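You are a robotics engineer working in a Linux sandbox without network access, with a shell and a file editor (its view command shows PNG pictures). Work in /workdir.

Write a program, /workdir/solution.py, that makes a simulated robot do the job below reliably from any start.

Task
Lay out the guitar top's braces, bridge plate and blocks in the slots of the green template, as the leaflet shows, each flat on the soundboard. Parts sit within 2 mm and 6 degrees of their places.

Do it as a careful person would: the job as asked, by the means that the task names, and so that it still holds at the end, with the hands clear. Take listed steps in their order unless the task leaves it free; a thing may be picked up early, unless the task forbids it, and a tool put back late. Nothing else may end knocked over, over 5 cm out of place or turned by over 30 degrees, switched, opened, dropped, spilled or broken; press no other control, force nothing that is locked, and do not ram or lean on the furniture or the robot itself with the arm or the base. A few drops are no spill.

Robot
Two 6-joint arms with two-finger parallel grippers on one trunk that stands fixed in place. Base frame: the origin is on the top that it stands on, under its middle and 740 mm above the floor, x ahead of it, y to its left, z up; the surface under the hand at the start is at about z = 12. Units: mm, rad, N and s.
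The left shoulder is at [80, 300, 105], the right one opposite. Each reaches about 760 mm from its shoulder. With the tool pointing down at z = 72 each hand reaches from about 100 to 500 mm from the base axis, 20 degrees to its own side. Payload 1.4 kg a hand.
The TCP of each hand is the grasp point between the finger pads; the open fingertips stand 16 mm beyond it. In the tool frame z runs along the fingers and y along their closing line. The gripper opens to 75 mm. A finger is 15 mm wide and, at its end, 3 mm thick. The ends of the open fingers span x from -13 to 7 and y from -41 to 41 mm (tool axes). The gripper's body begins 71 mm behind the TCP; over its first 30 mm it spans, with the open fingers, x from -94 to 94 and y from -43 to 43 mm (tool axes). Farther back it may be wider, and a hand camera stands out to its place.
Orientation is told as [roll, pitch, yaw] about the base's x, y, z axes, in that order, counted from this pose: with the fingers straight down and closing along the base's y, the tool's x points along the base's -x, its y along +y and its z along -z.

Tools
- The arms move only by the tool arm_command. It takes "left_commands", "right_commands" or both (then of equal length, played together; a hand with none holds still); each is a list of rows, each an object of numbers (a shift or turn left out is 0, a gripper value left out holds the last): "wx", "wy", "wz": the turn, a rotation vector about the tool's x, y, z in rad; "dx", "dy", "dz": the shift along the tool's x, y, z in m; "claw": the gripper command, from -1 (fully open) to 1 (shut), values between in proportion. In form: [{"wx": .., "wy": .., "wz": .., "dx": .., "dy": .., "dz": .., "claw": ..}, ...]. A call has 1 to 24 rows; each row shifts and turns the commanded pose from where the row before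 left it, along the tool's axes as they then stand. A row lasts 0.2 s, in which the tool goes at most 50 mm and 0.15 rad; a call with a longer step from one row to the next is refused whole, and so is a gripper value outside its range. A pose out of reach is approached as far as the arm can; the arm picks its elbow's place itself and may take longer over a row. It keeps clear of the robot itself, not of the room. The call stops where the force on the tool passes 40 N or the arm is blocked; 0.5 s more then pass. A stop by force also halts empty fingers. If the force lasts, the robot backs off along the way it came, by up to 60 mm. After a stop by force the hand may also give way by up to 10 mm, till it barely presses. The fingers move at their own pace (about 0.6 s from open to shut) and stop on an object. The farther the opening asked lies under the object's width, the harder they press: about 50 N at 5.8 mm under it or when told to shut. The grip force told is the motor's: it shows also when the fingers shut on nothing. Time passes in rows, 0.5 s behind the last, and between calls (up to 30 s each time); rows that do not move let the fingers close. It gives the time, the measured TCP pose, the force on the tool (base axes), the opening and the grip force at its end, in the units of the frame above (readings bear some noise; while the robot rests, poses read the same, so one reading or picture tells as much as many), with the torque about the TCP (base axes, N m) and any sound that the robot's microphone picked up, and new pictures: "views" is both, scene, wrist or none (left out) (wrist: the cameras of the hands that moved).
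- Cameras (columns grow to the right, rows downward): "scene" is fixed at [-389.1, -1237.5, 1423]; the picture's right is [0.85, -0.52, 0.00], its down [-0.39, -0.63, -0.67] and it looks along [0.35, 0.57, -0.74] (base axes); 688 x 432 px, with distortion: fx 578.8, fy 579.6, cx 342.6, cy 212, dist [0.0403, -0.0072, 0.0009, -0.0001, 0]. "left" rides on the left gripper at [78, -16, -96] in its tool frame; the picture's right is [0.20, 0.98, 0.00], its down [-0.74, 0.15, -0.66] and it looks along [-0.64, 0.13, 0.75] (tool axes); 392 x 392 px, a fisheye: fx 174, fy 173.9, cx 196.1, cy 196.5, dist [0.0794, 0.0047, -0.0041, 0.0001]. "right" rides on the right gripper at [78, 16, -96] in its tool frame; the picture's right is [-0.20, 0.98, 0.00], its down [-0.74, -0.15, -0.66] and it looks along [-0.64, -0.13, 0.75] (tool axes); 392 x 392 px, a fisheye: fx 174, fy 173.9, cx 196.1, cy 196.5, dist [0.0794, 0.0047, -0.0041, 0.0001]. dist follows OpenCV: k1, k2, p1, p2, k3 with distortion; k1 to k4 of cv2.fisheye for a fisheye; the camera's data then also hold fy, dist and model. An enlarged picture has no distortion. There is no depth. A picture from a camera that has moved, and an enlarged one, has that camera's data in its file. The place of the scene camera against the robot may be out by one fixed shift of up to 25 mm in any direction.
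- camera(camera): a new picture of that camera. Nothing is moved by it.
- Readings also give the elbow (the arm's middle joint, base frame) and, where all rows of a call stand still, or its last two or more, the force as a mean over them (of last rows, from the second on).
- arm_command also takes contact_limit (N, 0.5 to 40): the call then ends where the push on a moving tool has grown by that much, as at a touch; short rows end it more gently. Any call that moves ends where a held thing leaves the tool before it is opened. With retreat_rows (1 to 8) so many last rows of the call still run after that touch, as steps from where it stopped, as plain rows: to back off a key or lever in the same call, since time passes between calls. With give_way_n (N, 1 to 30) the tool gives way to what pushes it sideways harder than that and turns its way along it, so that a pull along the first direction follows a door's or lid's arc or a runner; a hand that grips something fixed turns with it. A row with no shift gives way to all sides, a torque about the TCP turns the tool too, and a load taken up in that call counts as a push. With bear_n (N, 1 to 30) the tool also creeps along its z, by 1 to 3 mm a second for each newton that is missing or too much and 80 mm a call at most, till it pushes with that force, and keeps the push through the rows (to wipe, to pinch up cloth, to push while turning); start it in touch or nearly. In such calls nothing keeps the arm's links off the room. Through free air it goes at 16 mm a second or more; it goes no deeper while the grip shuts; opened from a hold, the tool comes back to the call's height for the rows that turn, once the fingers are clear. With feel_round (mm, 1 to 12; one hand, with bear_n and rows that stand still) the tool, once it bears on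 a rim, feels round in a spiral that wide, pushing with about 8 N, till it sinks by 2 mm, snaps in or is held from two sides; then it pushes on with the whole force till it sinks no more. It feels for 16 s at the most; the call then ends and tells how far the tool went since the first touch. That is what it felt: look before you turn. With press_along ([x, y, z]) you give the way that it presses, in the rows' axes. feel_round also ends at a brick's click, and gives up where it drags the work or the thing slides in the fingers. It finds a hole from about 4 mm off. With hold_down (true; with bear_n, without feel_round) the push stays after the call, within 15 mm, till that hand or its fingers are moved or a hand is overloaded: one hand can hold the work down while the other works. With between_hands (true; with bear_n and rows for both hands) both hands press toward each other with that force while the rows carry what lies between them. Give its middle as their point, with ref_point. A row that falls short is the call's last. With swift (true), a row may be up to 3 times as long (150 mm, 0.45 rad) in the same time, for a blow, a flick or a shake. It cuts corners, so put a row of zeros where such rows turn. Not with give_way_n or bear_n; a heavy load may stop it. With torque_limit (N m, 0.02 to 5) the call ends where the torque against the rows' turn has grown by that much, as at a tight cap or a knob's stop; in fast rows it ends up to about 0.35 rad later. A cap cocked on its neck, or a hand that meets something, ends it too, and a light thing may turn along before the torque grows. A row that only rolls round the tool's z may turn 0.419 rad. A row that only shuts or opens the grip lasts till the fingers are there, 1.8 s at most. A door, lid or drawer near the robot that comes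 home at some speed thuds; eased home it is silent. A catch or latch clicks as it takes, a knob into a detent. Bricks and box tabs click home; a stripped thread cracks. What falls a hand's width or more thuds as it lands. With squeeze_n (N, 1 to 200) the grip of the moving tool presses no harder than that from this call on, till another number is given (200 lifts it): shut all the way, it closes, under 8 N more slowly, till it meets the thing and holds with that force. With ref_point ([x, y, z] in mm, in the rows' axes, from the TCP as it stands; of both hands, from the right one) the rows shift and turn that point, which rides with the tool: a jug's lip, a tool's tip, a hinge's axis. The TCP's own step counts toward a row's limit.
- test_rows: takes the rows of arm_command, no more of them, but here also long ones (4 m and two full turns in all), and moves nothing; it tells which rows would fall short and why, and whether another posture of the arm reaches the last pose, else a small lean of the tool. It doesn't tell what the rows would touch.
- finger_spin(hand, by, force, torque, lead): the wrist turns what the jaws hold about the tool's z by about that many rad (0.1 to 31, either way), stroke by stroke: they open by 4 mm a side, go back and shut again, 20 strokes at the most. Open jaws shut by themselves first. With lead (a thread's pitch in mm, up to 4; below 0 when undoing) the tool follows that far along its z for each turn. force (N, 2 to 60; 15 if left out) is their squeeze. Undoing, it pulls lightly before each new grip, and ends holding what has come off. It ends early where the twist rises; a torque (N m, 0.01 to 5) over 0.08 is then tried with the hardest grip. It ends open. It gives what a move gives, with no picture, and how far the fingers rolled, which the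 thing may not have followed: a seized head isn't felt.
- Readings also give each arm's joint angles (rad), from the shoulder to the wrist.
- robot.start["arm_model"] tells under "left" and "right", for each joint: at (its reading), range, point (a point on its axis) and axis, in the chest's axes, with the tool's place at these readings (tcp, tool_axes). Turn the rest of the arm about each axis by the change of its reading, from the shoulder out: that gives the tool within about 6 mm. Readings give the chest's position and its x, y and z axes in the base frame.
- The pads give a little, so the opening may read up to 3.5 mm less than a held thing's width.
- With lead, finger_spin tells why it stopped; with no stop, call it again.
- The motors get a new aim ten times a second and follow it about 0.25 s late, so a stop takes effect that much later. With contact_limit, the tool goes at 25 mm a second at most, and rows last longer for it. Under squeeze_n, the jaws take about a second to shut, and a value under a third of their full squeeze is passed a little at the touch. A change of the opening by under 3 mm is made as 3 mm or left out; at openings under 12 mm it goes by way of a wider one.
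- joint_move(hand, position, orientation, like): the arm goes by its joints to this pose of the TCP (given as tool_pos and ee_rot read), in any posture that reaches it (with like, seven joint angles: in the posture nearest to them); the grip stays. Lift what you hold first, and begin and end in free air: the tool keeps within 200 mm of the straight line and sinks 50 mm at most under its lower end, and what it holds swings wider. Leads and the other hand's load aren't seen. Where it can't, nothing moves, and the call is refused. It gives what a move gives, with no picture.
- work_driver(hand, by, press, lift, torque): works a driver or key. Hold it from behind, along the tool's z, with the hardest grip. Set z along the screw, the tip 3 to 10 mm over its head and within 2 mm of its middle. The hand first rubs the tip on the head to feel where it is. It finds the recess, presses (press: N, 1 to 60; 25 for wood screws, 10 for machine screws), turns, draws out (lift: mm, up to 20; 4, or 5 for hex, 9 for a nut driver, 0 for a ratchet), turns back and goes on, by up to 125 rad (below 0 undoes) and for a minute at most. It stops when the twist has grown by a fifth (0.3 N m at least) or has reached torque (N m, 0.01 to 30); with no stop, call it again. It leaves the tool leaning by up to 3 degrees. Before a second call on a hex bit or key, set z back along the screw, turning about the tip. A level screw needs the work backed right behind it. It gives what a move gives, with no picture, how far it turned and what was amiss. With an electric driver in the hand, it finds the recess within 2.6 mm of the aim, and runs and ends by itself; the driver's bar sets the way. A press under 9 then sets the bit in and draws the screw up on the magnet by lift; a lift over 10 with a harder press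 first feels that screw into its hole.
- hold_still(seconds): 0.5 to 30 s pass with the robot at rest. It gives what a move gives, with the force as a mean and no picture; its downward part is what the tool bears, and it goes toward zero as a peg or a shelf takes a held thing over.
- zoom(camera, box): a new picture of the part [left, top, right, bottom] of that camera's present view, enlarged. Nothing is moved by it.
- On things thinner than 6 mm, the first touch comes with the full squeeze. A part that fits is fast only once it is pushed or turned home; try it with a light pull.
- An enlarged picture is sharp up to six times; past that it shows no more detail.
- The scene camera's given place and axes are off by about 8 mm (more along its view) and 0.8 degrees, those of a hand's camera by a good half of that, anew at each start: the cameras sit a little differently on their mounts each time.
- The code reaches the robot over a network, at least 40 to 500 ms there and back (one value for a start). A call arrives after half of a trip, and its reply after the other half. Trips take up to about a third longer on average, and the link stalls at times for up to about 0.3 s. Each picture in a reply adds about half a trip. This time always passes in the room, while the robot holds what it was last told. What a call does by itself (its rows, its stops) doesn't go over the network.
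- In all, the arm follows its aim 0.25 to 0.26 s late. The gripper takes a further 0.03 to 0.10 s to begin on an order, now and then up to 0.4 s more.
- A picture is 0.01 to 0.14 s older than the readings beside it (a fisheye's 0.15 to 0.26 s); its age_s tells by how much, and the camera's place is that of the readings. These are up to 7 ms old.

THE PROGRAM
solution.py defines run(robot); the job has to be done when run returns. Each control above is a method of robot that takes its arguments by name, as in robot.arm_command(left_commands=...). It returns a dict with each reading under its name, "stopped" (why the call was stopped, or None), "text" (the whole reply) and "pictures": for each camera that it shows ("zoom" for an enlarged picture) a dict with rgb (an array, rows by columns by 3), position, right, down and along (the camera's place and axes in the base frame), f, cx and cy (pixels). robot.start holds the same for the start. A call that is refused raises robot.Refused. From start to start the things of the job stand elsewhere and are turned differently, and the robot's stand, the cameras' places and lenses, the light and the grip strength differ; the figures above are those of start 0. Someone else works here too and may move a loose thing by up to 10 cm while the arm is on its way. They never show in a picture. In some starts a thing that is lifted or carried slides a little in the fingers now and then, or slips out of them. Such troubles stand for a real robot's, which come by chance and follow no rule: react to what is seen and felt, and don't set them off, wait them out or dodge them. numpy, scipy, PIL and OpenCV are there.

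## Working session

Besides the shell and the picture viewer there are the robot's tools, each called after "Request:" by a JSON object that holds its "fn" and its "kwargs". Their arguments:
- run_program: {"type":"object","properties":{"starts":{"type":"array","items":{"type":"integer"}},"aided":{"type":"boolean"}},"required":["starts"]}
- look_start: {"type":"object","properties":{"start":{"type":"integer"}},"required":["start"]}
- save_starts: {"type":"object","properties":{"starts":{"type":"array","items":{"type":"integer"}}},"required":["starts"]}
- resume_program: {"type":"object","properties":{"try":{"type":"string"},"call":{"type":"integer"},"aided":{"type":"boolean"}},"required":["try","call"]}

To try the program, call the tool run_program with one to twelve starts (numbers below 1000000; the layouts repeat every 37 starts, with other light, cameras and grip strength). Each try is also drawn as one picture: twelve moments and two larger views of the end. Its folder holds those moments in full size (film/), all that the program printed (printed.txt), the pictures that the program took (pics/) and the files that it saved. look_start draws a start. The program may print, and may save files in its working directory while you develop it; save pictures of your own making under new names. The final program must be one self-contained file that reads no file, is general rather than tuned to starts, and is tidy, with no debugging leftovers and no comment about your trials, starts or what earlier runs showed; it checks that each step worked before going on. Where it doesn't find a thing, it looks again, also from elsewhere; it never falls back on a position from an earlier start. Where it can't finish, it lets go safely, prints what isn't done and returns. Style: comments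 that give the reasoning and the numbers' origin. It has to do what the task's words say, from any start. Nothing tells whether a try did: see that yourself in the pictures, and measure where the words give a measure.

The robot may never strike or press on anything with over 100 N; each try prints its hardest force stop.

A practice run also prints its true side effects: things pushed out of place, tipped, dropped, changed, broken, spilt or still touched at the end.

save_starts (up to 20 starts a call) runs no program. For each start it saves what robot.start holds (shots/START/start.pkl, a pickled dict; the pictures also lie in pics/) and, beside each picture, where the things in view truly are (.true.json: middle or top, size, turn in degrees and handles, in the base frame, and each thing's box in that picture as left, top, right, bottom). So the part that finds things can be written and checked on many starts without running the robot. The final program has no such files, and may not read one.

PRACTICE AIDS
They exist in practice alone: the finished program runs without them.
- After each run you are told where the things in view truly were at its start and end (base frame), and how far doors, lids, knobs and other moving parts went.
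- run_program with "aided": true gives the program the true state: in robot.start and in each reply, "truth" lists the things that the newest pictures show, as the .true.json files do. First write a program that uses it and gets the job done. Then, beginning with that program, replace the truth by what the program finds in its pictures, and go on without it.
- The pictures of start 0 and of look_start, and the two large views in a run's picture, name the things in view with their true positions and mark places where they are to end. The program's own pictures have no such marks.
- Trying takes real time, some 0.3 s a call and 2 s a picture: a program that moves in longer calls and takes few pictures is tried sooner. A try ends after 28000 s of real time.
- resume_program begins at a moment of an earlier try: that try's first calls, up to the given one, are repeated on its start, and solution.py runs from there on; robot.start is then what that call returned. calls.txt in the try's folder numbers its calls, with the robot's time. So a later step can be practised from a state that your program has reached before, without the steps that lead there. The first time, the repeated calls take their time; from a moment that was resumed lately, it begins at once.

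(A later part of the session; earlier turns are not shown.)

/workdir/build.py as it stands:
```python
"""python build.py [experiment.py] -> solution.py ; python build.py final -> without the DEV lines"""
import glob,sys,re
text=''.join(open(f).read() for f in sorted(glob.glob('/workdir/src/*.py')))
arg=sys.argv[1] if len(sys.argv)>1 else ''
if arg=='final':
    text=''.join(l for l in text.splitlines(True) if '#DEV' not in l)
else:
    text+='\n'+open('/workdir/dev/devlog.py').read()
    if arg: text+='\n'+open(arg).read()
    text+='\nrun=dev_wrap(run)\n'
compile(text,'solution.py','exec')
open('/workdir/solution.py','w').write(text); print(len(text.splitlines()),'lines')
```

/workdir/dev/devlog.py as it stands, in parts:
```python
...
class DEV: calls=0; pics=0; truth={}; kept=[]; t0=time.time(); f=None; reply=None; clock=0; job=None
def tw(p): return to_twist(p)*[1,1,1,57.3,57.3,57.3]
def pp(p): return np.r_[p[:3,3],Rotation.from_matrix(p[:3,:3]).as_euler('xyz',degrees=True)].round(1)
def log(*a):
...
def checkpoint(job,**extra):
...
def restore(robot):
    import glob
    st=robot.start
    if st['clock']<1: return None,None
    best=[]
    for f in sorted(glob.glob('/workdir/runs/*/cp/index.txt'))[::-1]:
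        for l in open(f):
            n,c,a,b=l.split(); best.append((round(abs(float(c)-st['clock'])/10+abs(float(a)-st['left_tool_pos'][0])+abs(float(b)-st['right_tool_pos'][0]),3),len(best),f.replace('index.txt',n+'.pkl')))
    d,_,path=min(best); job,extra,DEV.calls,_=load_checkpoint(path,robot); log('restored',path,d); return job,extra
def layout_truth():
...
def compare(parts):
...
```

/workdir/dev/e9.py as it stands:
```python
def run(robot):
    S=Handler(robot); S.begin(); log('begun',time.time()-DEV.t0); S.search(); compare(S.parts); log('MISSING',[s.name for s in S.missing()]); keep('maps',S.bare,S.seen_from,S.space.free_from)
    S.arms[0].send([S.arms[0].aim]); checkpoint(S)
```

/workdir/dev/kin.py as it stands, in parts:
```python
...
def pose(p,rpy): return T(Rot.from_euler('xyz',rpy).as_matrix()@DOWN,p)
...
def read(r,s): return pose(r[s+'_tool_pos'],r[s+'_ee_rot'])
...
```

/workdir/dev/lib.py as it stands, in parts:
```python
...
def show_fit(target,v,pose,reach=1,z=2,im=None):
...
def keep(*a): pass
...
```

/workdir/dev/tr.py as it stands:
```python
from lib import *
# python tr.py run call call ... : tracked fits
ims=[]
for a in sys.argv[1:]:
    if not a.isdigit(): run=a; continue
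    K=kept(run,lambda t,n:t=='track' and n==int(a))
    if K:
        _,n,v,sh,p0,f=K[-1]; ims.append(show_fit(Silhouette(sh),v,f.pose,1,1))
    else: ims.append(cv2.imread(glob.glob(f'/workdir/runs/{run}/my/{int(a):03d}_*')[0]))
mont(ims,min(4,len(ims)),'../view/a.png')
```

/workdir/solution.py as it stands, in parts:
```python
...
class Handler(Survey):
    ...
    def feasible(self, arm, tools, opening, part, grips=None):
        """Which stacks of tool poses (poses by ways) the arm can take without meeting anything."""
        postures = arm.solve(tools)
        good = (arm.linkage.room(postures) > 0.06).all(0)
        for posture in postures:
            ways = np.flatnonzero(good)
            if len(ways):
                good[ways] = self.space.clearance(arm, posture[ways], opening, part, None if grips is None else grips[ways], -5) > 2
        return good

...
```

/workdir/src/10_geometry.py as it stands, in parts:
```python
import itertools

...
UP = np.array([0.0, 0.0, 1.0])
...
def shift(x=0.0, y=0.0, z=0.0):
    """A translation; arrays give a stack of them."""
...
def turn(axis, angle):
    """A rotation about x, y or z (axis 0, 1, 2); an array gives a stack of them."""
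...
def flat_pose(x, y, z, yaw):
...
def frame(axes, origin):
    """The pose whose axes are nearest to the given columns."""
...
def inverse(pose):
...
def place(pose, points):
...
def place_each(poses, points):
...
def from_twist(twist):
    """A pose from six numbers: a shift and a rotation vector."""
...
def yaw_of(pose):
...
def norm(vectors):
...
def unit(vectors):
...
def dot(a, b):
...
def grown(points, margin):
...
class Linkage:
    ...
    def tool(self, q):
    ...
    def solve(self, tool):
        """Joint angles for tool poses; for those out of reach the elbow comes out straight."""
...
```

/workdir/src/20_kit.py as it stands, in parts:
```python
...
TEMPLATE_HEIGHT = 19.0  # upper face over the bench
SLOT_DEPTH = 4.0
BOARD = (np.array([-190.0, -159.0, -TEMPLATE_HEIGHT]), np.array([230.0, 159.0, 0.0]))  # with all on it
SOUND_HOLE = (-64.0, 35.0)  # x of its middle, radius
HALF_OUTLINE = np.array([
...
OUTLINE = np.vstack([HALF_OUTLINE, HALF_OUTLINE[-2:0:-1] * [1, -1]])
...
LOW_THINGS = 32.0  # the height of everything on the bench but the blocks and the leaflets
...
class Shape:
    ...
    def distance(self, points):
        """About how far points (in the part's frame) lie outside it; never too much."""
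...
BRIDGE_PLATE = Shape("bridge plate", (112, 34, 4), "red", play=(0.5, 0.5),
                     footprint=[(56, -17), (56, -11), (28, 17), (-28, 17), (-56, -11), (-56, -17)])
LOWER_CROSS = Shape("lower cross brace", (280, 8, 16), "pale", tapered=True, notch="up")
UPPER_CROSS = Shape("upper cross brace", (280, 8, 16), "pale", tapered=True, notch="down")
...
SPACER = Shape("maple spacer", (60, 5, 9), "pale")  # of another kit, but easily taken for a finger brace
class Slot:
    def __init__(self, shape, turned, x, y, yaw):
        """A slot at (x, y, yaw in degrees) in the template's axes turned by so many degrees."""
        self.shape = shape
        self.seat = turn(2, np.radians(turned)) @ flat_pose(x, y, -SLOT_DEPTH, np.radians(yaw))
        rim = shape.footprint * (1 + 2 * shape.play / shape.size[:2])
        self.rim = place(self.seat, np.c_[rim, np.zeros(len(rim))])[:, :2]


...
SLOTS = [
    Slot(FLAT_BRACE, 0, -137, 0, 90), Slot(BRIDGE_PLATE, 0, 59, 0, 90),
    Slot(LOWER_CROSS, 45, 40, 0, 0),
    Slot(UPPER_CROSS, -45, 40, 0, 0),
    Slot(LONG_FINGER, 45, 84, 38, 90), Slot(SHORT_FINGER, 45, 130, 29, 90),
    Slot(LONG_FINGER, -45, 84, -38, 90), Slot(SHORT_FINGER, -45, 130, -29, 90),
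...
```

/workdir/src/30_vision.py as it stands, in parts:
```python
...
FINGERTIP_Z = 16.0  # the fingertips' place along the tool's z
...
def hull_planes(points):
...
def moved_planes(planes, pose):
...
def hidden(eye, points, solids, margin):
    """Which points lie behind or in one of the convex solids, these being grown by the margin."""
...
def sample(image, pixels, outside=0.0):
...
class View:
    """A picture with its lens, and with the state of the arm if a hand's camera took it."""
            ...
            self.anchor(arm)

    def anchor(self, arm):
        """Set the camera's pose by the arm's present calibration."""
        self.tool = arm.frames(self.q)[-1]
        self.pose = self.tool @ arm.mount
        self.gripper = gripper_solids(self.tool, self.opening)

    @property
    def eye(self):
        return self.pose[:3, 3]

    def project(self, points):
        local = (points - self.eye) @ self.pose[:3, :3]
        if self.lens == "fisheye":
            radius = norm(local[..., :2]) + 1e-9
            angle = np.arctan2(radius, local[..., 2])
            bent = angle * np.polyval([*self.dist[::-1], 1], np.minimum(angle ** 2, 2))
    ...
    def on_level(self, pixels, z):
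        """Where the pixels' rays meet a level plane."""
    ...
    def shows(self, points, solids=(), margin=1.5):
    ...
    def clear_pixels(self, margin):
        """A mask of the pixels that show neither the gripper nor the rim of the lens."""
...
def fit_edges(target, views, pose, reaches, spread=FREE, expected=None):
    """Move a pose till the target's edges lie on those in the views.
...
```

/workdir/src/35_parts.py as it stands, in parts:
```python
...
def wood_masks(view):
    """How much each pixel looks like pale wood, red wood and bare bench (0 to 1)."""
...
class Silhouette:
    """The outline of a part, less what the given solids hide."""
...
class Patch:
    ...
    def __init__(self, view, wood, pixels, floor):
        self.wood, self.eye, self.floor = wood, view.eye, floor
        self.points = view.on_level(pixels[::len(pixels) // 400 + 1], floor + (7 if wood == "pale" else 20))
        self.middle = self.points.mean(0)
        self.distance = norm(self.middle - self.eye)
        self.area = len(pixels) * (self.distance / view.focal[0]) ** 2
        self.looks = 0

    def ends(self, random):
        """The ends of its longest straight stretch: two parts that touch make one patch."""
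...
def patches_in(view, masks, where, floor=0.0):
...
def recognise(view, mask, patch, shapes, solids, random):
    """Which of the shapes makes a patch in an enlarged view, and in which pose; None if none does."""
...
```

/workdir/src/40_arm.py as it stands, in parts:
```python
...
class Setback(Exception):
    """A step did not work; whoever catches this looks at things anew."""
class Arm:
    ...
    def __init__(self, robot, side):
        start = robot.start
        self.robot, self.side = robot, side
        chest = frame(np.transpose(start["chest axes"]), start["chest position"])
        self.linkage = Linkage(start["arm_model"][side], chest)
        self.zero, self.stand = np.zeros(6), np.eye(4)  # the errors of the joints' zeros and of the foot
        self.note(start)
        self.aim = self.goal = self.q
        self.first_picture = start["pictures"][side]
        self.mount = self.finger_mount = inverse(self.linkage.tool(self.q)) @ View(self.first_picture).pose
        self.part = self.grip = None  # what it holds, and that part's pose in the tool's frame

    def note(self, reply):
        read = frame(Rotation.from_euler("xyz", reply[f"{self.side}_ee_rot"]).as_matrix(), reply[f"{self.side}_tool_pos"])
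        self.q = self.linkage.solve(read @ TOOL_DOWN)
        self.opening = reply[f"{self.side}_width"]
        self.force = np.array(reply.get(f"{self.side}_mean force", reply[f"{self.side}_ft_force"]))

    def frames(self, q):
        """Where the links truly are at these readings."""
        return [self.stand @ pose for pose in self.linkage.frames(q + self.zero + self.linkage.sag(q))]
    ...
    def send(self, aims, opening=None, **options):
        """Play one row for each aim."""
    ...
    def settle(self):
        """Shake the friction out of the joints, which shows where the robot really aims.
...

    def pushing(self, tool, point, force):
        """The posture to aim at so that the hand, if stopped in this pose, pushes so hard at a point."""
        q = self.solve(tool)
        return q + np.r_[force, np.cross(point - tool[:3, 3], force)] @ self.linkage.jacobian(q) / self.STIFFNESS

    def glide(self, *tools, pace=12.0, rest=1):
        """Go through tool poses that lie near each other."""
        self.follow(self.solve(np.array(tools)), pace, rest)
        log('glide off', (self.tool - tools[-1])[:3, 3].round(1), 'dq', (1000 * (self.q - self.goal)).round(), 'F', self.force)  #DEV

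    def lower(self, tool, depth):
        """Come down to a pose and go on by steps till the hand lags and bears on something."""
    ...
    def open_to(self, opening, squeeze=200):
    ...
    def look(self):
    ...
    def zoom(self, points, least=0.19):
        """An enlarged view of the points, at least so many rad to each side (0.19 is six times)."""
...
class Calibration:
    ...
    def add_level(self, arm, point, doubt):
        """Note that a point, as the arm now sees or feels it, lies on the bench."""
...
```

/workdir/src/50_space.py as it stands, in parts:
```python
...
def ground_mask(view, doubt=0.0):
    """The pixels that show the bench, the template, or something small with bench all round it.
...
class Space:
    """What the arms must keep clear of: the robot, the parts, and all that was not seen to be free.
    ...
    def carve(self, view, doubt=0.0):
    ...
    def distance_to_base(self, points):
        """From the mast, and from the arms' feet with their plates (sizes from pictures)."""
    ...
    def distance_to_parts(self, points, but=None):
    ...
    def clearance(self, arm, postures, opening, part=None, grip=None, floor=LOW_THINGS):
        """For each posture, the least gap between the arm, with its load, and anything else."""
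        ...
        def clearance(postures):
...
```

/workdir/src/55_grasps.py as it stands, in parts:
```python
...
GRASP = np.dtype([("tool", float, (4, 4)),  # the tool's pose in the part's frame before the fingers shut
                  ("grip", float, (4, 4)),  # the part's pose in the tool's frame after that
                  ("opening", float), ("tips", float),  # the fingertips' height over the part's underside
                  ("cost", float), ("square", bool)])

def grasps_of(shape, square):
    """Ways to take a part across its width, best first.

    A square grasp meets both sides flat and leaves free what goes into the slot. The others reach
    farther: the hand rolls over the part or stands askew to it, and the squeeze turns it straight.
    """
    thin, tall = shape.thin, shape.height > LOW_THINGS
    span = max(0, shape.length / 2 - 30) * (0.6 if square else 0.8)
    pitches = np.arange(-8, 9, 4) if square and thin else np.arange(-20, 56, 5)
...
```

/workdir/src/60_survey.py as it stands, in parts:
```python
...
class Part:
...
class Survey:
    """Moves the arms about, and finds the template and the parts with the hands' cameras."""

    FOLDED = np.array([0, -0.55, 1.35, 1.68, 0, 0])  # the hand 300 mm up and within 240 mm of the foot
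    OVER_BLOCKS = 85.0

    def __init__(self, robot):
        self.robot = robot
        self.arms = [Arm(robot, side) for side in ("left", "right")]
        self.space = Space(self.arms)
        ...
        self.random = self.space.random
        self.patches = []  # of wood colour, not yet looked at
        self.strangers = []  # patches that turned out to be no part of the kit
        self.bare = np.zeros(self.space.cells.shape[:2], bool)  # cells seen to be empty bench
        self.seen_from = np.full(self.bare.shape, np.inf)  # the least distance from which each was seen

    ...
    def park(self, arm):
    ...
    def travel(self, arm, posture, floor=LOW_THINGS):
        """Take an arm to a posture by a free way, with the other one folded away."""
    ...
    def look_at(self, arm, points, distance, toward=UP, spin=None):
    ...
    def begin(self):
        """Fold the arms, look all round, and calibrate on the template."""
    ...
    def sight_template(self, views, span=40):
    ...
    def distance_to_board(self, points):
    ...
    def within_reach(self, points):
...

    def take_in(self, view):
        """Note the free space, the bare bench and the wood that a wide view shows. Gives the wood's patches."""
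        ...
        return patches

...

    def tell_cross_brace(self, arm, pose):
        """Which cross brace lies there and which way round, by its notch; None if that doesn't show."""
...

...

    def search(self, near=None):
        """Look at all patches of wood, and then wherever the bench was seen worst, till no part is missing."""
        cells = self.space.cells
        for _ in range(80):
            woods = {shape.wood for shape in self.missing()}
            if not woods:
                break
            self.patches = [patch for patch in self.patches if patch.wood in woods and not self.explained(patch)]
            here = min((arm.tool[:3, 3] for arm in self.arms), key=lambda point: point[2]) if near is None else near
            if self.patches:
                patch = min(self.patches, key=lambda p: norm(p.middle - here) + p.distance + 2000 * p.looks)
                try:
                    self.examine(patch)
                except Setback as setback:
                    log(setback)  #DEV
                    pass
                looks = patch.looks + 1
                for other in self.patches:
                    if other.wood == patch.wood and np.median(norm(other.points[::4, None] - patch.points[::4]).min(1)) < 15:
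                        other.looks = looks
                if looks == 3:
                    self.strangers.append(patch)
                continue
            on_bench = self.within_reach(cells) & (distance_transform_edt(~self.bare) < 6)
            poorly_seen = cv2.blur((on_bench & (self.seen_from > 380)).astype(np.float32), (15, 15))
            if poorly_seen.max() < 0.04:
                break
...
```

```bash
cd /workdir && cp -r src /tmp/src_backup_1 && python - <<'E'
import re
def sub(f,a,b,n=1):
    s=open(f).read(); assert a in s,(f,a); open(f,'w').write(s.replace(a,b) if n==0 else s.replace(a,b,n))
f='src/35_parts.py'
sub(f,'''        self.looks = 0

''','''
    def gap(self, other):
        """How far most of this patch lies from another of the same wood."""
        return np.median(norm(self.points[::4, None] - other.points[::4]).min(1)) if self.wood == other.wood else np.inf

''')
f='src/40_arm.py'
s=open(f).read()
s=s[:s.index('    def pushing(')]+s[s.index('    def glide('):]
s=re.sub(r'    STIFFNESS = .*\n','',s)
open(f,'w').write(s)
f='src/20_kit.py'
sub(f,'SLOT_DEPTH = 4.0\n','SLOT_DEPTH = 4.0\nBOARD_HEIGHT = 12.0  # of the work board under the soundboard\n')
f='src/60_survey.py'
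s=open(f).read()
s=s.replace('''        self.patches = []  # of wood colour, not yet looked at
        self.strangers = []  # patches that turned out to be no part of the kit
''','''        self.patches = []  # of wood colour, not yet explained
        self.examined = []  # patches that showed no missing part, once for each close look
''')
s=s[:s.index('    def take_in(self')]+'''    def solids(self, but=None):
        """What may hide a part: the other parts, the work board and the lower half of the template."""
        board = [(x, y, z) for x, y in itertools.product(*np.transpose(BOARD)[:2]) for z in (0, BOARD_HEIGHT)]
        sheet = [(x, y, z) for x, y in OUTLINE[::4] for z in (0, TEMPLATE_HEIGHT - 3)]
        under = self.calibration.template_pose @ shift(z=-TEMPLATE_HEIGHT)
        return ([part.solid for part in self.parts if part is not but]
                + [moved_planes(hull_planes(points), under) for points in (board, sheet)])

    def wood_on_bench(self, view, masks, where=True):
        ground = view.on_level(np.stack(np.meshgrid(*map(np.arange, view.size)), -1), BOARD_HEIGHT)
        return [patch for patch in patches_in(view, masks, where & (self.distance_to_board(ground) > 3))
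                if self.within_reach(patch.middle) and np.median(self.distance_to_board(patch.points)) > 7]

    def take_in(self, view):
        """Note the free space, the bare bench and the wood that a wide view shows. Gives the wood's patches."""
        cells, masks = self.space.cells, wood_masks(view)
        self.space.carve(view)
        distances = norm(cells - view.eye)
        better = (distances < np.minimum(2.2 * view.eye[2], np.maximum(self.seen_from, 330))) \\
            & (sample(view.clear_pixels(10).astype(np.float32), view.project(cells)) > 0.9)
        around = np.array([(x, y, 0) for x in (-3.3, 0, 3.3) for y in (-3.3, 0, 3.3)])
        if better.any():
            self.bare[better] = sample(masks["bench"], view.project(cells[better][:, None] + around)).min(1) > 0.5
            self.seen_from[better] = distances[better]
        patches = self.wood_on_bench(view, masks, ground_mask(view))
        self.patches += patches
        return patches

    def explained(self, patch):
        return hidden(patch.eye, patch.points, [part.solid for part in self.parts], 6 + patch.distance / 40).mean() > 0.8

    def look_with_either(self, points, distance, toward=UP):
        """Look at points with the nearer empty hand, or else with the other. Gives the arm that does."""
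        for arm in sorted(self.arms, key=lambda a: norm(a.linkage.foot - points.mean(0))):
            if arm.part is None:
                with contextlib.suppress(Setback):
                    self.look_at(arm, points, distance, toward)
                    return arm
        raise Setback("no place to look from")

    def side_view(self, a, b, slant, lengthwise=0.0):
        """The way from which to see the top and the handier side and end of a part that lies from a to b."""
        inward = min((arm.linkage.foot - (a + b) / 2 for arm in self.arms), key=norm)
        inward *= np.sign(norm(inward) - 230)  # close to its foot an arm can only look from farther out
        across, along = (way * np.sign(dot(way, inward)) for way in (unit(np.cross(b - a, UP)), unit(b - a)))
        return unit(UP + slant * across + lengthwise * along)

    def examine(self, patch, slant):
        """Look closely at a patch, and add the part that makes it to the known ones."""
        self.examined.append(patch)
        ends = patch.ends(self.random)
        arm = self.look_with_either(ends, 190 + 0.3 * norm(ends[1] - ends[0]), self.side_view(*ends, slant))

        def same(patch, others):
            return sorted((other for other in others if patch.gap(other) < 30 and not self.explained(other)), key=patch.gap)[:1]

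        for wide in same(patch, self.take_in(arm.look())):
            patch.points = wide.points
            view = arm.zoom(grown(wide.points, 12))
            masks = wood_masks(view)
            for close in same(wide, self.wood_on_bench(view, masks)):
                missing = self.missing()
                shapes = dict.fromkeys(LOWER_CROSS if shape.notch else shape for shape in missing + [SPACER])
                found = recognise(view, masks[patch.wood], close, shapes, self.solids(), self.random)
                if found and found[0].notch:
                    found = self.tell_cross_brace(arm, found[1])
                if found and found[0] is SPACER:
                    self.examined += [patch] * len(self.SLANTS)
                elif found and found[0] in missing:
                    part = Part(*found)
                    self.parts.append(part)
                    if not part.shape.thin and part.lowest < 8:
                        self.calibration.add_level(arm, part.middle * [1, 1, 0] + part.lowest * UP, 3)

'''+s[s.index('    def tell_cross_brace('):s.index('    def search(self')]+'''    def search(self, near=None):
        """Look for the missing parts: at each patch of wood, where the bench was seen worst, at each patch again."""
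        cells = self.space.cells
        for _ in range(80):
            woods = {shape.wood for shape in self.missing()}
            self.patches = [patch for patch in self.patches if patch.wood in woods and not self.explained(patch)]
            if not woods:
                break
            here = min((arm.tool[:3, 3] for arm in self.arms), key=lambda point: point[2]) if near is None else near
            looks = {patch: sum(patch.gap(other) < 15 or patch is other for other in self.examined) for patch in self.patches}
            fewest = min(looks.values(), default=len(self.SLANTS))
            on_bench = self.within_reach(cells) & (distance_transform_edt(~self.bare) < 6)
            poorly_seen = cv2.blur((on_bench & (self.seen_from > 380)).astype(np.float32), (15, 15)) * on_bench
            with contextlib.suppress(Setback):
                if fewest > 0 and poorly_seen.max() > 0.04:
                    target = cells.reshape(-1, 3)[(poorly_seen / (norm(cells - here) + 200)).argmax()]
                    self.seen_from[(norm(cells - target) < 80) & (self.seen_from > 380)] = 380
                    log('explore', target)  #DEV
                    self.take_in(self.look_with_either(target[None], 260).look())
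                elif fewest < len(self.SLANTS):
                    self.examine(min((patch for patch in looks if looks[patch] == fewest),
                                     key=lambda patch: norm(patch.middle - here) + patch.distance), self.SLANTS[fewest])
                else:
                    break
        self.calibration.solve()
'''
s=s.replace("    OVER_BLOCKS = 85.0\n","    OVER_BLOCKS = 85.0\n    SLANTS = (0.6, -0.5, 0.0)  # of the first, second and third close look at a patch\n")
open(f,'w').write(s)
sub('src/10_geometry.py','import itertools','import contextlib\nimport itertools')
E
python build.py dev/e9.py
```

```text
1678 lines
```

Request:
{"fn": "run_program", "kwargs": {"starts": [0,7]}}

```text
start 0: the program ran to its end; ended at 215 s after 120 calls; force stops 0; side effects: none; picture: runs/022_start0/film.png
truly, at the start (base frame, mm): lower cross brace middle [360.0, 31.0, 8.0], turned 10.0 degrees; upper cross brace middle [383.0, -484.0, 8.0], turned 4.0 degrees; transverse bar middle [336.0, -28.0, 8.0], turned -1.0 degrees; flat brace middle [279.0, 106.0, 8.0], turned 6.0 degrees; long tone bar middle [294.0, -541.0, 7.0], turned 0.0 degrees; short tone bar middle [60.0, -453.0, 7.0], turned -139.0 degrees; long finger brace middle [89.0, -130.0, 6.0], turned -116.0 degrees; short finger brace middle [122.0, 50.0, 6.0], turned -14.0 degrees; long finger brace middle [210.0, -604.0, 6.0], turned 117.0 degrees; short finger brace middle [150.0, -464.0, 6.0], turned 140.0 degrees; bridge plate middle [421.0, -596.0, 10.0], turned 3.0 degrees; neck block middle [268.0, 189.0, 29.0], turned 120.0 degrees; end block middle [473.0, 115.0, 33.0], turned 24.0 degrees; pickup cover middle [429.0, 340.0, 12.0], turned -95.0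 degrees; maple spacer middle [359.0, 285.0, 5.0], turned -87.0 degrees; pole piece middle [299.0, 315.0, 19.0], turned -90.0 degrees
truly, at the end (base frame, mm): lower cross brace middle [360.0, 31.0, 8.0], turned 10.0 degrees; upper cross brace middle [383.0, -484.0, 8.0], turned 4.0 degrees; transverse bar middle [336.0, -28.0, 8.0], turned -1.0 degrees; flat brace middle [279.0, 106.0, 8.0], turned 6.0 degrees; long tone bar middle [294.0, -541.0, 7.0], turned 0.0 degrees; short tone bar middle [60.0, -453.0, 7.0], turned -139.0 degrees; long finger brace middle [89.0, -130.0, 6.0], turned -116.0 degrees; short finger brace middle [122.0, 50.0, 6.0], turned -14.0 degrees; long finger brace middle [210.0, -604.0, 6.0], turned 117.0 degrees; short finger brace middle [150.0, -464.0, 6.0], turned 140.0 degrees; bridge plate middle [421.0, -596.0, 10.0], turned 3.0 degrees; neck block middle [268.0, 189.0, 29.0], turned 120.0 degrees; end block middle [473.0, 115.0, 33.0], turned 24.0 degrees; bar magnet middle [247.0, 530.0, 5.0], turned -86.0 degrees; maple spacer middle [359.0, 385.0, 5.0], turned -93.0 degrees; pickup base plate middle [254.0, 695.0, 18.0], turned -90.0 degrees

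start 7: the program ran to its end; ended at 289 s after 156 calls; force stops 0; side effects: none; picture: runs/022_start7/film.png
truly, at the start (base frame, mm): lower cross brace middle [256.0, -82.0, 8.0], turned -3.0 degrees; upper cross brace middle [95.0, -588.0, 8.0], turned 90.0 degrees; transverse bar middle [190.0, 73.0, 8.0], turned -19.0 degrees; flat brace middle [343.0, -33.0, 3.0], turned 1.0 degrees; long tone bar middle [371.0, -672.0, 7.0], turned 82.0 degrees; short tone bar middle [285.0, -739.0, 7.0], turned 89.0 degrees; long finger brace middle [640.0, -62.0, 6.0], turned -63.0 degrees; short finger brace middle [297.0, -117.0, 6.0], turned 13.0 degrees; long finger brace middle [100.0, -788.0, 6.0], turned 107.0 degrees; short finger brace middle [48.0, -604.0, 6.0], turned -165.0 degrees; bridge plate middle [419.0, -697.0, 10.0], turned 0.0 degrees; neck block middle [508.0, 110.0, 29.0], turned 103.0 degrees; end block middle [466.0, 28.0, 33.0], turned -36.0 degrees; pickup cover middle [429.0, 240.0, 12.0], turned -95.0 degrees; maple spacer middle [359.0, 285.0, 5.0], turned -93.0 degrees; pole piece middle [299.0, 295.0, 19.0], turned -90.0 degrees
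truly, at the end (base frame, mm): lower cross brace middle [256.0, -82.0, 8.0], turned -3.0 degrees; upper cross brace middle [95.0, -588.0, 8.0], turned 90.0 degrees; transverse bar middle [190.0, 73.0, 8.0], turned -19.0 degrees; flat brace middle [343.0, -33.0, 3.0], turned 1.0 degrees; long tone bar middle [371.0, -672.0, 7.0], turned 82.0 degrees; short tone bar middle [285.0, -739.0, 7.0], turned 89.0 degrees; long finger brace middle [640.0, -62.0, 6.0], turned -63.0 degrees; short finger brace middle [297.0, -117.0, 6.0], turned 13.0 degrees; long finger brace middle [100.0, -788.0, 6.0], turned 107.0 degrees; short finger brace middle [48.0, -604.0, 6.0], turned -165.0 degrees; bridge plate middle [419.0, -697.0, 10.0], turned 0.0 degrees; neck block middle [508.0, 110.0, 29.0], turned 103.0 degrees; end block middle [466.0, 28.0, 33.0], turned -36.0 degrees; bar magnet middle [247.0, 430.0, 5.0], turned -86.0 degrees; pickup base plate middle [254.0, 595.0, 18.0], turned -90.0 degrees; pole piece middle [254.0, 295.0, 19.0], turned -90.0 degrees
```

```bash
cd /workdir && for d in runs/022*; do grep -E "FOUND|MISSING|end:|explore|Trace" $d/log.txt | cut -c1-110; done
```

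```text
[119] FOUND transverse bar [-8. -0. 0.] 0 [0.1 -0. ]
[119] FOUND long finger brace [-10. -0. 1.] 0 [-0.2 0.1]
[119] FOUND short finger brace [-10. -1. 1.] 0 [-0.2 0.1]
[119] FOUND flat brace [-7. 0. 1.] 0 [-0.6 3.6]
[119] FOUND neck block [-7. 1. 1.] -179 [-0.5 -0.4]
[119] FOUND end block [-8. -2. 0.] 0 [0. 0.3]
[119] FOUND lower cross brace [-6. 0. 1.] 0 [-0.2 -0.4]
[119] FOUND upper cross brace [-3. -0. 2.] 0 [0.1 -0.4]
[119] FOUND long tone bar [-7. -2. 1.] 180 [-0.4 -0.2]
[119] FOUND bridge plate [-8. -4. 0.] 0 [-0.5 -0.3]
[119] FOUND long finger brace [-10. -5. 3.] 180 [-0.2 -0.1]
[119] FOUND short finger brace [-9. -2. 3.] 0 [0. -0.]
[119] FOUND short tone bar [-10. -2. 3.] -180 [0.3 0.3]
[119] MISSING []
[120] end: pics 64 clock 214.6 real 153.66 cpu 19.11
[155] FOUND short finger brace [-5. -3. 2.] 0 [0.1 -0.1]
[155] FOUND lower cross brace [-9. -1. 2.] 1 [-0.1 -0. ]
[155] FOUND flat brace [-9. -2. 0.] -179 [1.2 -0.5]
[155] FOUND transverse bar [-7. -2. 0.] 180 [-0.1 0.2]
[155] FOUND long finger brace [-8. -4. -0.] 180 [-0.1 0.2]
[155] FOUND end block [-4. -2. 2.] 0 [-0.4 -0.2]
[155] FOUND neck block [-5. -1. 2.] 180 [-0.3 -0.3]
[155] FOUND long tone bar [-7. -3. 2.] 0 [-0.1 0. ]
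[155] FOUND bridge plate [-5. -2. 1.] 1 [-0.3 -0.2]
[155] FOUND short tone bar [-8. -4. 1.] -180 [-0. 0.]
[155] FOUND upper cross brace [-7. -6. 2.] 0 [-0. -0.3]
[155] FOUND short finger brace [-7. -5. 1.] 0 [-0.2 -0.2]
[155] FOUND long finger brace [-3. -5. 2.] 1 [0.1 0.6]
[155] MISSING []
[156] end: pics 80 clock 289.3 real 212.25 cpu 34.48
```

```bash
cd /workdir && cat > src/70_handling.py <<'E'


# ----------------------------------------------------------------------------------------------
# Taking a part up, laying it down and seating it
# ----------------------------------------------------------------------------------------------

CARRY_HEIGHT = 46.0  # of a carried part's underside: clear of the low things and the seated braces


def raised(tool, rise):
    """Tool poses drawn back along the fingers till they are so much higher."""
    return tool @ shift(z=rise / tool[..., 2, 2])


def lifted(pose):
    """A part's poses at the carrying height over the given ones."""
    return shift(z=np.maximum(CARRY_HEIGHT - pose[..., 2, 3], 15)) @ pose


def squared(grip):
    """A part's pose in the tool's frame once flat pads have centred it and turned it straight."""
    across = np.array([0, np.sign(grip[1, 1]), 0])
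    along = unit(grip[:3, 0] * [1, 0, 1])
    return frame(np.transpose([along, across, np.cross(along, across)]), grip[:3, 3] * [1, 0, 1])


def offsets(shape, seat, pose):
    """How far a part's corners lie from where they would in a seat, along the seat's axes."""
    return place(inverse(seat) @ pose, shape.corners) - shape.corners


class Handler(Survey):
    def view_part(self, arm, part, doubt):
        """An enlarged view of what shows of a part that may lie `doubt` mm off."""
        points = place(part.pose, part.shape.edge_points)
        points = points[View(arm.first_picture, arm).shows(points)]
        if len(points) < 10:
            raise Setback(f"the {part.shape.name} is out of sight")
        return arm.zoom(grown(points, doubt))

    def track(self, views, part, spread):
        """Fit a part anew, near where it was."""
        outline, spread = Silhouette(part.shape, self.solids(part)), np.array(spread)
        fit = fit_edges(outline, views, part.pose, (4, 2.5, 1.5, 1, 0.6), spread)
        if fit.share < 0.85:
            starts = np.array([part.pose @ from_twist(twist) for twist in self.random.normal(size=(400, 6)) * spread])
            start = outline.search(views[-1], wood_masks(views[-1])[part.shape.wood], starts, spread / 2, self.random)
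            fit = min(fit, fit_edges(outline, views, start, (3, 1.5, 1, 0.6), spread, part.pose), key=lambda f: f.error)
        keep('track', views[-1], part.shape, part.pose, fit, outline.solids)  #DEV
        log('track', part.shape.name, fit.share, fit.count, tw(inverse(part.pose) @ fit.pose).round(1), 'z', fit.pose[2, 3])  #DEV
        if fit.share < 0.6:
            raise Setback(f"the {part.shape.name} is not where it was")
        part.pose = fit.pose

    def track_held(self, arm, view, spread):
        self.track([view], arm.part, spread)
        arm.grip = inverse(arm.tool) @ arm.part.pose

    def floor_under(self, point):
        """The height of the bench, the work board or the template under a point."""
        template = self.calibration.template_pose
        if cv2.pointPolygonTest(OUTLINE.astype(np.float32), place(inverse(template), point)[:2].tolist(), True) > -5:
            return template[2, 3]
        return BOARD_HEIGHT if self.distance_to_board(point) < 0 else 0.0

    def pick(self, arm, part, grasp):
        shape = part.shape
        arm.open_to(grasp.opening)
        self.travel(arm, arm.solve(raised(part.pose @ grasp.tool, CARRY_HEIGHT)))
        arm.settle()
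        under = place(part.pose, place(grasp.tool, (0, 0, FINGERTIP_Z)) * [1, 0, 0])
        floor = self.floor_under(under)
        rest = under[2] - floor if floor or under[2] > 12 else 0.0
        self.track([self.view_part(arm, part, 12)], part, (5, 5, 1.5, 0.01, 0.01, 0.03))
        arm.glide(raised(part.pose @ grasp.tool, shape.height - grasp.tips + 3), rest=3)
        self.track([self.view_part(arm, part, 6)], part, (1, 1, 1, 0.005, 0.005, 0.02))
        if shape.height < LOW_THINGS and rest < 3:
            # The pictures tell heights poorly, so the fingertips feel for what the part lies on.
            touching = shift(z=-grasp.tips - rest) @ part.pose @ grasp.tool
            if arm.lower(shift(z=4) @ touching, 10 if grasp.square else 7):
                log('floor at', (arm.tool - touching)[2, 3], 'part', part.pose[2, 3])  #DEV
                part.pose = shift(z=(arm.tool - touching)[2, 3] + 0.3) @ part.pose
        tool = shift(z=max(0.7 - grasp.tips - rest, 0)) @ part.pose @ grasp.tool
        arm.glide(tool)
        arm.open_to(0)
        log('shut', arm.opening, tw(inverse(tool) @ arm.tool).round(1), DEV.reply[arm.side + '_grip_force'])  #DEV
        if not -3.6 < arm.opening - shape.width < (1.5 if grasp.square else 6):
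            raise Setback(f"the fingers missed the {shape.name}")
        arm.part, arm.grip = part, squared(inverse(arm.tool) @ part.pose) if grasp.square else grasp.grip
        part.laid = False
        arm.glide(lifted(arm.tool @ arm.grip) @ inverse(arm.grip) if grasp.square else raised(arm.tool, CARRY_HEIGHT), rest=3)
        self.track_held(arm, self.view_part(arm, part, 10), (2, 0.2, 0.3, 0.003, 0.01, 0.005) if grasp.square else (5, 1, 2, 0.2, 0.1, 0.05))

    def let_go(self, arm):
        arm.glide(arm.tool)  # takes the strain out of the arm, which would else jump as the fingers open
        arm.part = arm.grip = None
        arm.open_to(arm.opening + 8)
        arm.glide(raised(arm.tool, 35))

    def lay_down(self, arm, spot):
        part = arm.part
        self.travel(arm, arm.solve(lifted(spot) @ inverse(arm.grip)))
        arm.settle()
        touched = arm.lower(shift(z=6) @ spot @ inverse(arm.grip), 14)
        log('laid', touched, pp(inverse(spot) @ part.pose))  #DEV
        if not touched or part.pose[2, 3] > 9:
            raise Setback(f"the {part.shape.name} did not come down on the bench")
        self.let_go(arm)
        part.pose, part.laid = flat_pose(*part.pose[:3, 3] * [1, 1, 0.5], yaw_of(part.pose)), True

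    def sight_seat(self, arm, seat):
        """See the held part and the template from one place. Gives the seat, told in the template's frame, as seen."""
        views = [arm.look(), self.view_part(arm, arm.part, 15)]
        self.track_held(arm, views[1], (3, 0.2, 0.5, 0.01, 0.02, 0.005))
        return self.sight_template(views) @ seat

    def insert(self, arm, seat):
        shape = arm.part.shape
        long = shape.length > 100
        end, side = np.sign(arm.grip[0, 0]) * (1 if long else -1), -1
        corner, signs = shift(end * shape.length / 2, side * shape.width / 2), np.array([end, side, 1])

        def tool(x, y, z, roll, pitch):
            tilted = turn(0, -side * roll * min(0.2, 1.8 / shape.width)) @ turn(1, end * pitch * (13 if long else 6) / shape.length)
            return seat @ corner @ shift(*signs * (x, y, z)) @ tilted @ inverse(corner) @ inverse(arm.grip)

        def show(tag): log(tag, ((place(inverse(seat) @ arm.tool @ arm.grip, [corner[:3, 3], corner[:3, 3] * [-1, 1, 1]]) - [corner[:3, 3], corner[:3, 3] * [-1, 1, 1]]) * signs).round(1), 'F', (arm.force @ seat[:3, :3] * signs).round())  #DEV
        arm.glide(tool(-3.5, -2, 6, 1, 1), pace=6)
        arm.glide(tool(-3.5, -2, 1.5, 1, 1), tool(-3.5, 8, -0.5, 1, 1), pace=2)
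        show('side')  #DEV
        arm.glide(tool(-3.5, 1.5, 0, 0.7, 1), tool(8, 1.5, 1, 0.5, 1), pace=2)
        show('end')  #DEV
        arm.glide(tool(4, 1, -1, 0.5, 0), tool(0, 0, -3, 0, 0), pace=1.5)
        show('home')  #DEV

    def seat_part(self, arm, seat):
        """Carry the held part to a seat, told in the template's frame, and leave it there."""
        part = arm.part
        hover = shift(z=24 if part.shape is UPPER_CROSS else 12)
        self.travel(arm, arm.solve(lifted(self.calibration.template_pose @ seat) @ inverse(arm.grip)))
        seen = self.calibration.template_pose @ seat
        for _ in range(5):
            arm.glide(hover @ seen @ inverse(arm.grip), pace=8)
            arm.settle()
            seen = self.sight_seat(arm, seat)
            self.insert(arm, seen)
            seen = self.sight_seat(arm, seat)
            off = offsets(part.shape, seen, part.pose)
            log('OFF', part.shape.name, off[[0, 2]].round(1))  #DEV
            if abs(off[:4, 1]).max() < 1.2 and off[:, 2].mean() < (3.2 if part.shape is BRIDGE_PLATE else 2.5):
                self.let_go(arm)
                part.pose = self.calibration.template_pose @ seat
                return
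        raise Setback(f"the {part.shape.name} does not go into its slot")

    def inspect(self, part, seat):
        """Look at a part from aslant, and from other sides if it seems amiss. Tells whether it sits in the seat."""
        template, views = self.calibration.template_pose, []
        ends = place(template @ seat, np.outer((-0.5, 0.5), (part.shape.length, 0, 0)))
        for slant, lengthwise in ((0.8, 0.5), (-0.5, 0.5), (0, 0)):
            with contextlib.suppress(Setback):
                arm = self.look_with_either(part.corners, 170 + 0.3 * part.shape.length, self.side_view(*ends, slant, lengthwise))
                view = arm.zoom(grown(part.corners, 25))
                view.move(template @ inverse(self.sight_template([arm.look(), view])))
                views.append(view)
                self.track(views, part, (0.4, 0.3, 2, 0.1, 0.05, 0.005) if len(views) == 1 else (3, 3, 3, 0.2, 0.1, 0.03))
                off = abs(offsets(part.shape, template @ seat, part.pose)).max(0)
                log('INSPECT', part.shape.name, off.round(1))  #DEV
                if (off < 1.5).all():
                    return True
        return False
E
cat > src/80_job.py <<'E'


# ----------------------------------------------------------------------------------------------
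# The job
# ----------------------------------------------------------------------------------------------

class Job(Handler):
    RELAY_COST = 3.0  # laying a part down and taking it anew, in the units of a grasp's cost

    def feasible(self, arm, tools, opening, part):
        """Which stacks of tool poses (poses by ways) the arm can take without meeting anything."""
        postures = arm.solve(tools)
        good = (arm.linkage.room(postures) > 0.06).all(0)
        for posture in postures:
            if good.any():
                good[good] = self.space.clearance(arm, posture[good], opening, part, floor=-5) > 2
        return good

    def can_take(self, arm, part, pose, grasps):
        tools = pose @ grasps.tool
        away = np.where(grasps.square[:, None, None], lifted(pose) @ grasps.tool, tools)
        return self.feasible(arm, np.array([raised(tools, CARRY_HEIGHT), tools, away]), part.shape.width + 14, part)

    def can_put(self, arm, part, pose, grips):
        return self.feasible(arm, np.array([pose, lifted(pose)])[:, None] @ inverse(grips), part.shape.width + 8, part)

    def ways_to_seat(self, part, slot):
        """For each arm and each way round that the part may lie: the grasps with which it can be seated."""
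        grasps = grasps_of(part.shape, True)
        return [(arm, seat, grasps[self.can_put(arm, part, self.calibration.template_pose @ seat, grasps.grip)])
                for arm in self.arms for seat in slot.seats]

    def best_way(self, part, pose, ways):
        """The cost, arm, seat and grasp of the best of the ways that begin with the part in this pose."""
        return min(((grasp.cost, arm, seat, grasp) for arm, seat, grasps in ways
                    for grasp in grasps[self.can_take(arm, part, pose, grasps)][:1]),
                   key=lambda way: way[0], default=(np.inf, None, None, None))

    def free_spots(self, part):
        """Poses for a part on bare bench, and a cost for how tight it is there."""
        cells, shape = self.space.cells, part.shape
        vacated = (part.lowest < 4) & (shape.distance(place(inverse(part.pose), cells + 3 * UP)) < 18)
        room = np.minimum.reduce([distance_transform_edt(self.bare | vacated, Space.CELL) - Space.CELL / 2, self.distance_to_board(cells),
                                  self.space.distance_to_parts(cells, part), self.space.distance_to_base(cells) - 10])
        near = np.min([norm(cells - arm.linkage.foot) for arm in self.arms], 0) < 560
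        middles = self.random.permutation(cells[(room > shape.width / 2 + 12) & near])[:1200]
        yaws = np.arange(36) * np.pi / 18 + self.random.uniform(0, 1, (len(middles), 1))
        spots = flat_pose(middles[:, :1], middles[:, 1:2], 0, yaws).reshape(-1, 4, 4)
        index = (place_each(spots, shape.outline) - Space.CORNER)[..., :2] / Space.CELL
        margins = map_coordinates(room, np.moveaxis(index, -1, 0), order=1).min(1)
        chosen = self.random.permutation(np.flatnonzero(margins > 12))[:2500]
        return spots[chosen], (np.maximum(30 - margins[chosen], 0) / 10) ** 2

    def plan_relay(self, part, ways, holds):
        """Where to lay a part so that it can be seated from there, or at least lies handier.

        `holds` are the arms with the grasps that they can take it by. Gives cost, arm, grasp and spot.
        """
        spots, tightness = self.free_spots(part)

        def cheapest(arm, grasps):
            grasps = grasps[np.unique(np.geomspace(1, len(grasps), 40).round().astype(int)) - 1]
            reached = arm.linkage.room(arm.solve(lifted(spots)[:, None] @ inverse(grasps.grip))) > 0.2
            return np.where(reached.any(1), grasps.cost[reached.argmax(1)], np.inf), grasps[reached.argmax(1)]

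        onward = 100 + np.max([norm(spots[:, :3, 3] - arm.linkage.foot) for arm in self.arms], 0) / 20
        for arm, _, grasps in ways:
            if len(grasps):
                onward = np.minimum(onward, cheapest(arm, grasps)[0])
        onward += tightness + norm(spots[:, :3, 3] - part.middle) / 500 + self.RELAY_COST
        plans = [(cost / 2 + rest, arm, grasp, spot) for arm, grasps in holds if len(grasps)
                 for cost, grasp, rest, spot in zip(*cheapest(arm, grasps), onward, spots) if cost < np.inf]
        plans.sort(key=lambda plan: plan[0])
        fallback = (np.inf, None, None, None)
        for cost, arm, grasp, spot in plans[:20] + plans[20:400:5]:
            if self.can_put(arm, part, spot, grasp.grip[None])[0]:
                if self.best_way(part, spot, ways)[0] < cost:
                    return cost, arm, grasp, spot
                fallback = min(fallback, (cost + 100, arm, grasp, spot), key=lambda plan: plan[0])
        return fallback

    def plan(self, part, slot):
        """The next carry toward the slot: arm, grasp, and either the seat or a spot on the bench."""
        ways, fine = self.ways_to_seat(part, slot), part.laid or not part.shape.thin
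        cost, arm, seat, grasp = self.best_way(part, part.pose, ways if fine else [])
        if cost > self.RELAY_COST + 1:
            for square in (True, False)[not fine:]:
                grasps = grasps_of(part.shape, square)
                relay = self.plan_relay(part, ways, [(arm, grasps[self.can_take(arm, part, part.pose, grasps)]) for arm in self.arms])
                if relay[0] < cost:
                    log('plan relay', part.shape.name, cost, relay[0], relay[1].side, square, relay[2].cost, pp(relay[3]))  #DEV
                    return relay[1], relay[2], None, relay[3]
                if arm is not None:
                    break
        if arm is None:
            raise Setback(f"no way to take the {part.shape.name}")
        log('plan direct', part.shape.name, cost, arm.side, pp(grasp.grip))  #DEV
        return arm, grasp, seat, None

    def advance(self, part, slot):
        """Carry a part once: into its slot if that can be done, else to a better place on the bench."""
        for _ in range(4):
            arm, grasp, seat, spot = self.plan(part, slot)
            if seat is not None or self.is_free(part, spot):
                break
        else:
            raise Setback(f"no room to lay the {part.shape.name} down")
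        self.pick(arm, part, grasp)
        if seat is None:
            self.lay_down(arm, spot)
        else:
            self.seat_part(arm, seat)
            part.slot = slot if self.inspect(part, seat) else None

    def is_free(self, part, spot):
        """Look whether a spot is still bare."""
        cells = self.space.cells
        covered = self.bare & (part.shape.distance(place(inverse(spot), cells)) < 3)
        self.take_in(self.look_with_either(place(spot, part.shape.corners), 230).look())
        return self.bare[covered].all()

    def lose(self, part):
        """Forget a part and what was seen of the bench round it."""
        self.parts.remove(part)
        self.seen_from[norm(self.space.cells - part.middle * [1, 1, 0]) < 130] = np.inf
        self.examined = [patch for patch in self.examined if norm(patch.middle - part.middle) > 200]
        self.patches = []

    def free_hands(self):
        """After a setback: lay down what is still held, and lift the hands."""
        for arm in self.arms:
            if arm.part is not None and arm.opening < arm.part.shape.width - 4:
                arm.part = arm.grip = None
            if arm.part is not None:
                part, held = arm.part, np.rec.array([(np.eye(4), arm.grip, 0, 0, 0, False)], GRASP)
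                arm.glide(lifted(part.pose) @ inverse(arm.grip))
                spot = self.plan_relay(part, [], [(arm, held)])[3]
                if spot is None:
                    raise Setback(f"no room to lay the {part.shape.name} down")
                self.lay_down(arm, spot)
            elif arm.tool[2, 3] < 75:
                self.let_go(arm)

    def fill(self, slot):
        near = None
        for _ in range(8):
            loose = [part for part in self.parts if part.shape is slot.shape and part.slot is None]
            part = min(loose, key=lambda part: norm((self.calibration.template_pose @ slot.seat - part.pose)[:3, 3]), default=None)
            try:
                log('=====', SLOTS.index(slot), slot.shape.name)  #DEV
                self.free_hands()
                if slot.shape in self.missing():
                    self.search(near)
                    continue
                self.arms[0].send([self.arms[0].aim]); checkpoint(self)  #DEV
                self.advance(part, slot)
                if part.slot is slot:
                    return
            except Setback as setback:
                print(setback)
                log('SETBACK', setback)  #DEV
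                if part in self.parts and all(arm.part is not part or arm.opening < part.shape.width - 4 for arm in self.arms):
                    near = part.middle
                    self.lose(part)

    def open_slots(self):
        return [slot for slot in SLOTS if all(part.slot is not slot for part in self.parts)]


def run(robot):
    job = restore(robot)[0]  #DEV
    if job is None:  #DEV
        job = Job(robot)
        job.begin()
        job.search()
        compare(job.parts)  #DEV
    for slot in job.open_slots():
        job.fill(slot)
    for arm in job.arms:
        job.park(arm)
    print("Not done:", [slot.shape.name for slot in job.open_slots()])
E
python - <<'E'
def sub(f,a,b):
    s=open(f).read(); assert a in s,(f,a); open(f,'w').write(s.replace(a,b,1))
sub('src/10_geometry.py','import itertools','import functools\nimport itertools')
sub('src/55_grasps.py','def grasps_of','@functools.cache\ndef grasps_of')
sub('src/20_kit.py','''        rim = shape.footprint''','''        self.seats = [self.seat, self.seat @ turn(2, np.pi)] if shape.reversible else [self.seat]
        rim = shape.footprint''')
sub('src/30_vision.py','''    @property
    def eye(self):''','''    def move(self, motion):
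        self.pose, self.gripper = motion @ self.pose, [moved_planes(solid, motion) for solid in self.gripper]

    @property
    def eye(self):''')
sub('src/40_arm.py','''        self.part = self.grip = None  # what it holds, and that part's pose in the tool's frame
''','')
sub('src/40_arm.py','''        self.note(start)
''','''        self.part = self.grip = None  # what it holds, and that part's pose in the tool's frame
        self.note(start)
''')
sub('src/40_arm.py','''_ft_force"]))
''','''_ft_force"]))
        if self.part is not None:
            self.part.pose = self.tool @ self.grip
''')
sub('dev/tr.py',"_,n,v,sh,p0,f=K[-1]; ims.append(show_fit(Silhouette(sh),v,f.pose,1,1))","_,n,v,sh,p0,f,sol=K[-1]; ims.append(show_fit(Silhouette(sh,sol),v,f.pose,1,1))")
E
python --version; python build.py; grep -n "emplate" dev/t*.py | head -20
```

```text
Python 3.13.15
1890 lines
dev/t1.py:2:T=Template(); ims=[]
dev/tfit0.py:14:# pose of the template as the scene camera sees it
```

```bash
cd /workdir && python - <<'E'
s=open('dev/devlog.py').read()
s=s.replace("log('restored',path,d); return job,extra","log('restored',path,d); job.__class__=Job; return job,extra")
open('dev/devlog.py','w').write(s)
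E
cat > dev/s.sh <<'E'
# sh dev/s.sh RUN [pattern] [width]
for d in /workdir/runs/$1*; do echo $d; grep -E "^\[[0-9]+\] (${2:-=====|plan|OFF|INSPECT|laid|SETB|Trace|STOP|SOUND|end:})" $d/log.txt | sed 's/np.float64//g' | cut -c1-${3:-130}; done
E
python build.py
```

```text
1890 lines
```

Request:
{"fn": "resume_program", "kwargs": {"try": "022_start0", "call": 120}}

```text
start 0: the program ran to its end; ended at 309 s after 55 calls; force stops 0; side effects: top flat is still touched; picture: runs/023_start0/film.png
truly, at the start (base frame, mm): lower cross brace middle [360.0, 31.0, 8.0], turned 10.0 degrees; upper cross brace middle [383.0, -484.0, 8.0], turned 4.0 degrees; transverse bar middle [336.0, -28.0, 8.0], turned -1.0 degrees; flat brace middle [279.0, 106.0, 8.0], turned 6.0 degrees; long tone bar middle [294.0, -541.0, 7.0], turned 0.0 degrees; short tone bar middle [60.0, -453.0, 7.0], turned -139.0 degrees; long finger brace middle [89.0, -130.0, 6.0], turned -116.0 degrees; short finger brace middle [122.0, 50.0, 6.0], turned -14.0 degrees; long finger brace middle [210.0, -604.0, 6.0], turned 117.0 degrees; short finger brace middle [150.0, -464.0, 6.0], turned 140.0 degrees; bridge plate middle [421.0, -596.0, 10.0], turned 3.0 degrees; neck block middle [268.0, 189.0, 29.0], turned 120.0 degrees; end block middle [473.0, 115.0, 33.0], turned 24.0 degrees; pickup cover middle [429.0, 340.0, 12.0], turned -95.0 degrees; maple spacer middle [359.0, 285.0, 5.0], turned -87.0 degrees; pole piece middle [299.0, 315.0, 19.0], turned -90.0 degrees
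truly, at the end (base frame, mm): lower cross brace middle [360.0, 31.0, 8.0], turned 10.0 degrees; upper cross brace middle [383.0, -484.0, 8.0], turned 4.0 degrees; transverse bar middle [336.0, -28.0, 8.0], turned -1.0 degrees; flat brace middle [378.0, -83.0, 51.0], turned 1.0 degrees; long tone bar middle [294.0, -541.0, 7.0], turned 0.0 degrees; short tone bar middle [60.0, -453.0, 7.0], turned -139.0 degrees; long finger brace middle [210.0, -604.0, 6.0], turned 117.0 degrees; short finger brace middle [150.0, -464.0, 6.0], turned 140.0 degrees; bridge plate middle [421.0, -596.0, 10.0], turned 3.0 degrees; neck block middle [268.0, 189.0, 29.0], turned 120.0 degrees; end block middle [473.0, 115.0, 33.0], turned 24.0 degrees; leaflet middle [631.0, -220.0, 133.0], turned -88.0 degrees; maple spacer middle [359.0, 285.0, 5.0], turned -87.0 degrees; pickup cover middle [429.0, 340.0, 12.0], turned -95.0 degrees

the left arm does not reach that far
the left arm does not reach that far
the left arm does not reach that far
the left arm does not reach that far
the left arm does not reach that far
the left arm does not reach that far
the left arm does not reach that far
the left arm does not reach that far
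the left arm does not reach that far
the left arm does not reach that far
the left arm does not reach that far
the left arm does not reach that far
the left arm does not reach that far
the left arm does not reach that far
the left arm does not reach that far
the left arm does not reach that far
the left arm does not reach that far
the left arm does not reach that far
the left arm does not reach that far
the left arm does not reach that far
the left arm does not reach that far
the left arm does not reach that far
the left arm does not reach that far
the left arm does not reach that far
the left arm does not reach that far
the left arm does not reach that far
the left arm does not reach that far
the left arm does not reach that far
the left arm does not reach that far
the left arm does not reach that far
the left arm does not reach that far
the left arm does not reach that far
the left arm does not reach that far
the left arm does not reach that far
the left arm does not reach that far
the left arm does not reach that far
the left arm does not reach that far
the left arm does not reach that far
the left arm does not reach that far
the left arm does not reach that far
the left arm does not reach that far
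the left arm does not reach that far
the left arm does not reach that far
the left arm does not reach that far
the left arm does not reach that far
the left arm does not reach that far
the left arm does not reach that far
the left arm does not reach that far
Traceback (most recent call last):
  File "solution.py", line 1842, in wrapped
    try: fn(Spy(robot))
         ~~^^^^^^^^^^^^
  File "solution.py", line 1802, in run
    job.park(arm)
    ~~~~~~~~^^^^^
  File "solution.py", line 1254, in park
    arm.follow(self.space.route(arm, posture), rest=0)
    ~~~~~~~~~~^^^^^^^^^^^^^^^^^^^^^^^^^^^^^^^^^^^^^^^^
  File "solution.py", line 862, in follow
    self.send([*aims, *[aims[-1]] * rest])
    ~~~~~~~~~^^^^^^^^^^^^^^^^^^^^^^^^^^^^^
  File "solution.py", line 844, in send
    raise Setback(f"the {self.side} arm was stopped: {stopped}")
<run_path>.Setback: the left arm was stopped: row 2 (row 2: joint 4 at its end (1 is at the shoulder); short by 12.0 mm and 0.017 rad)
```

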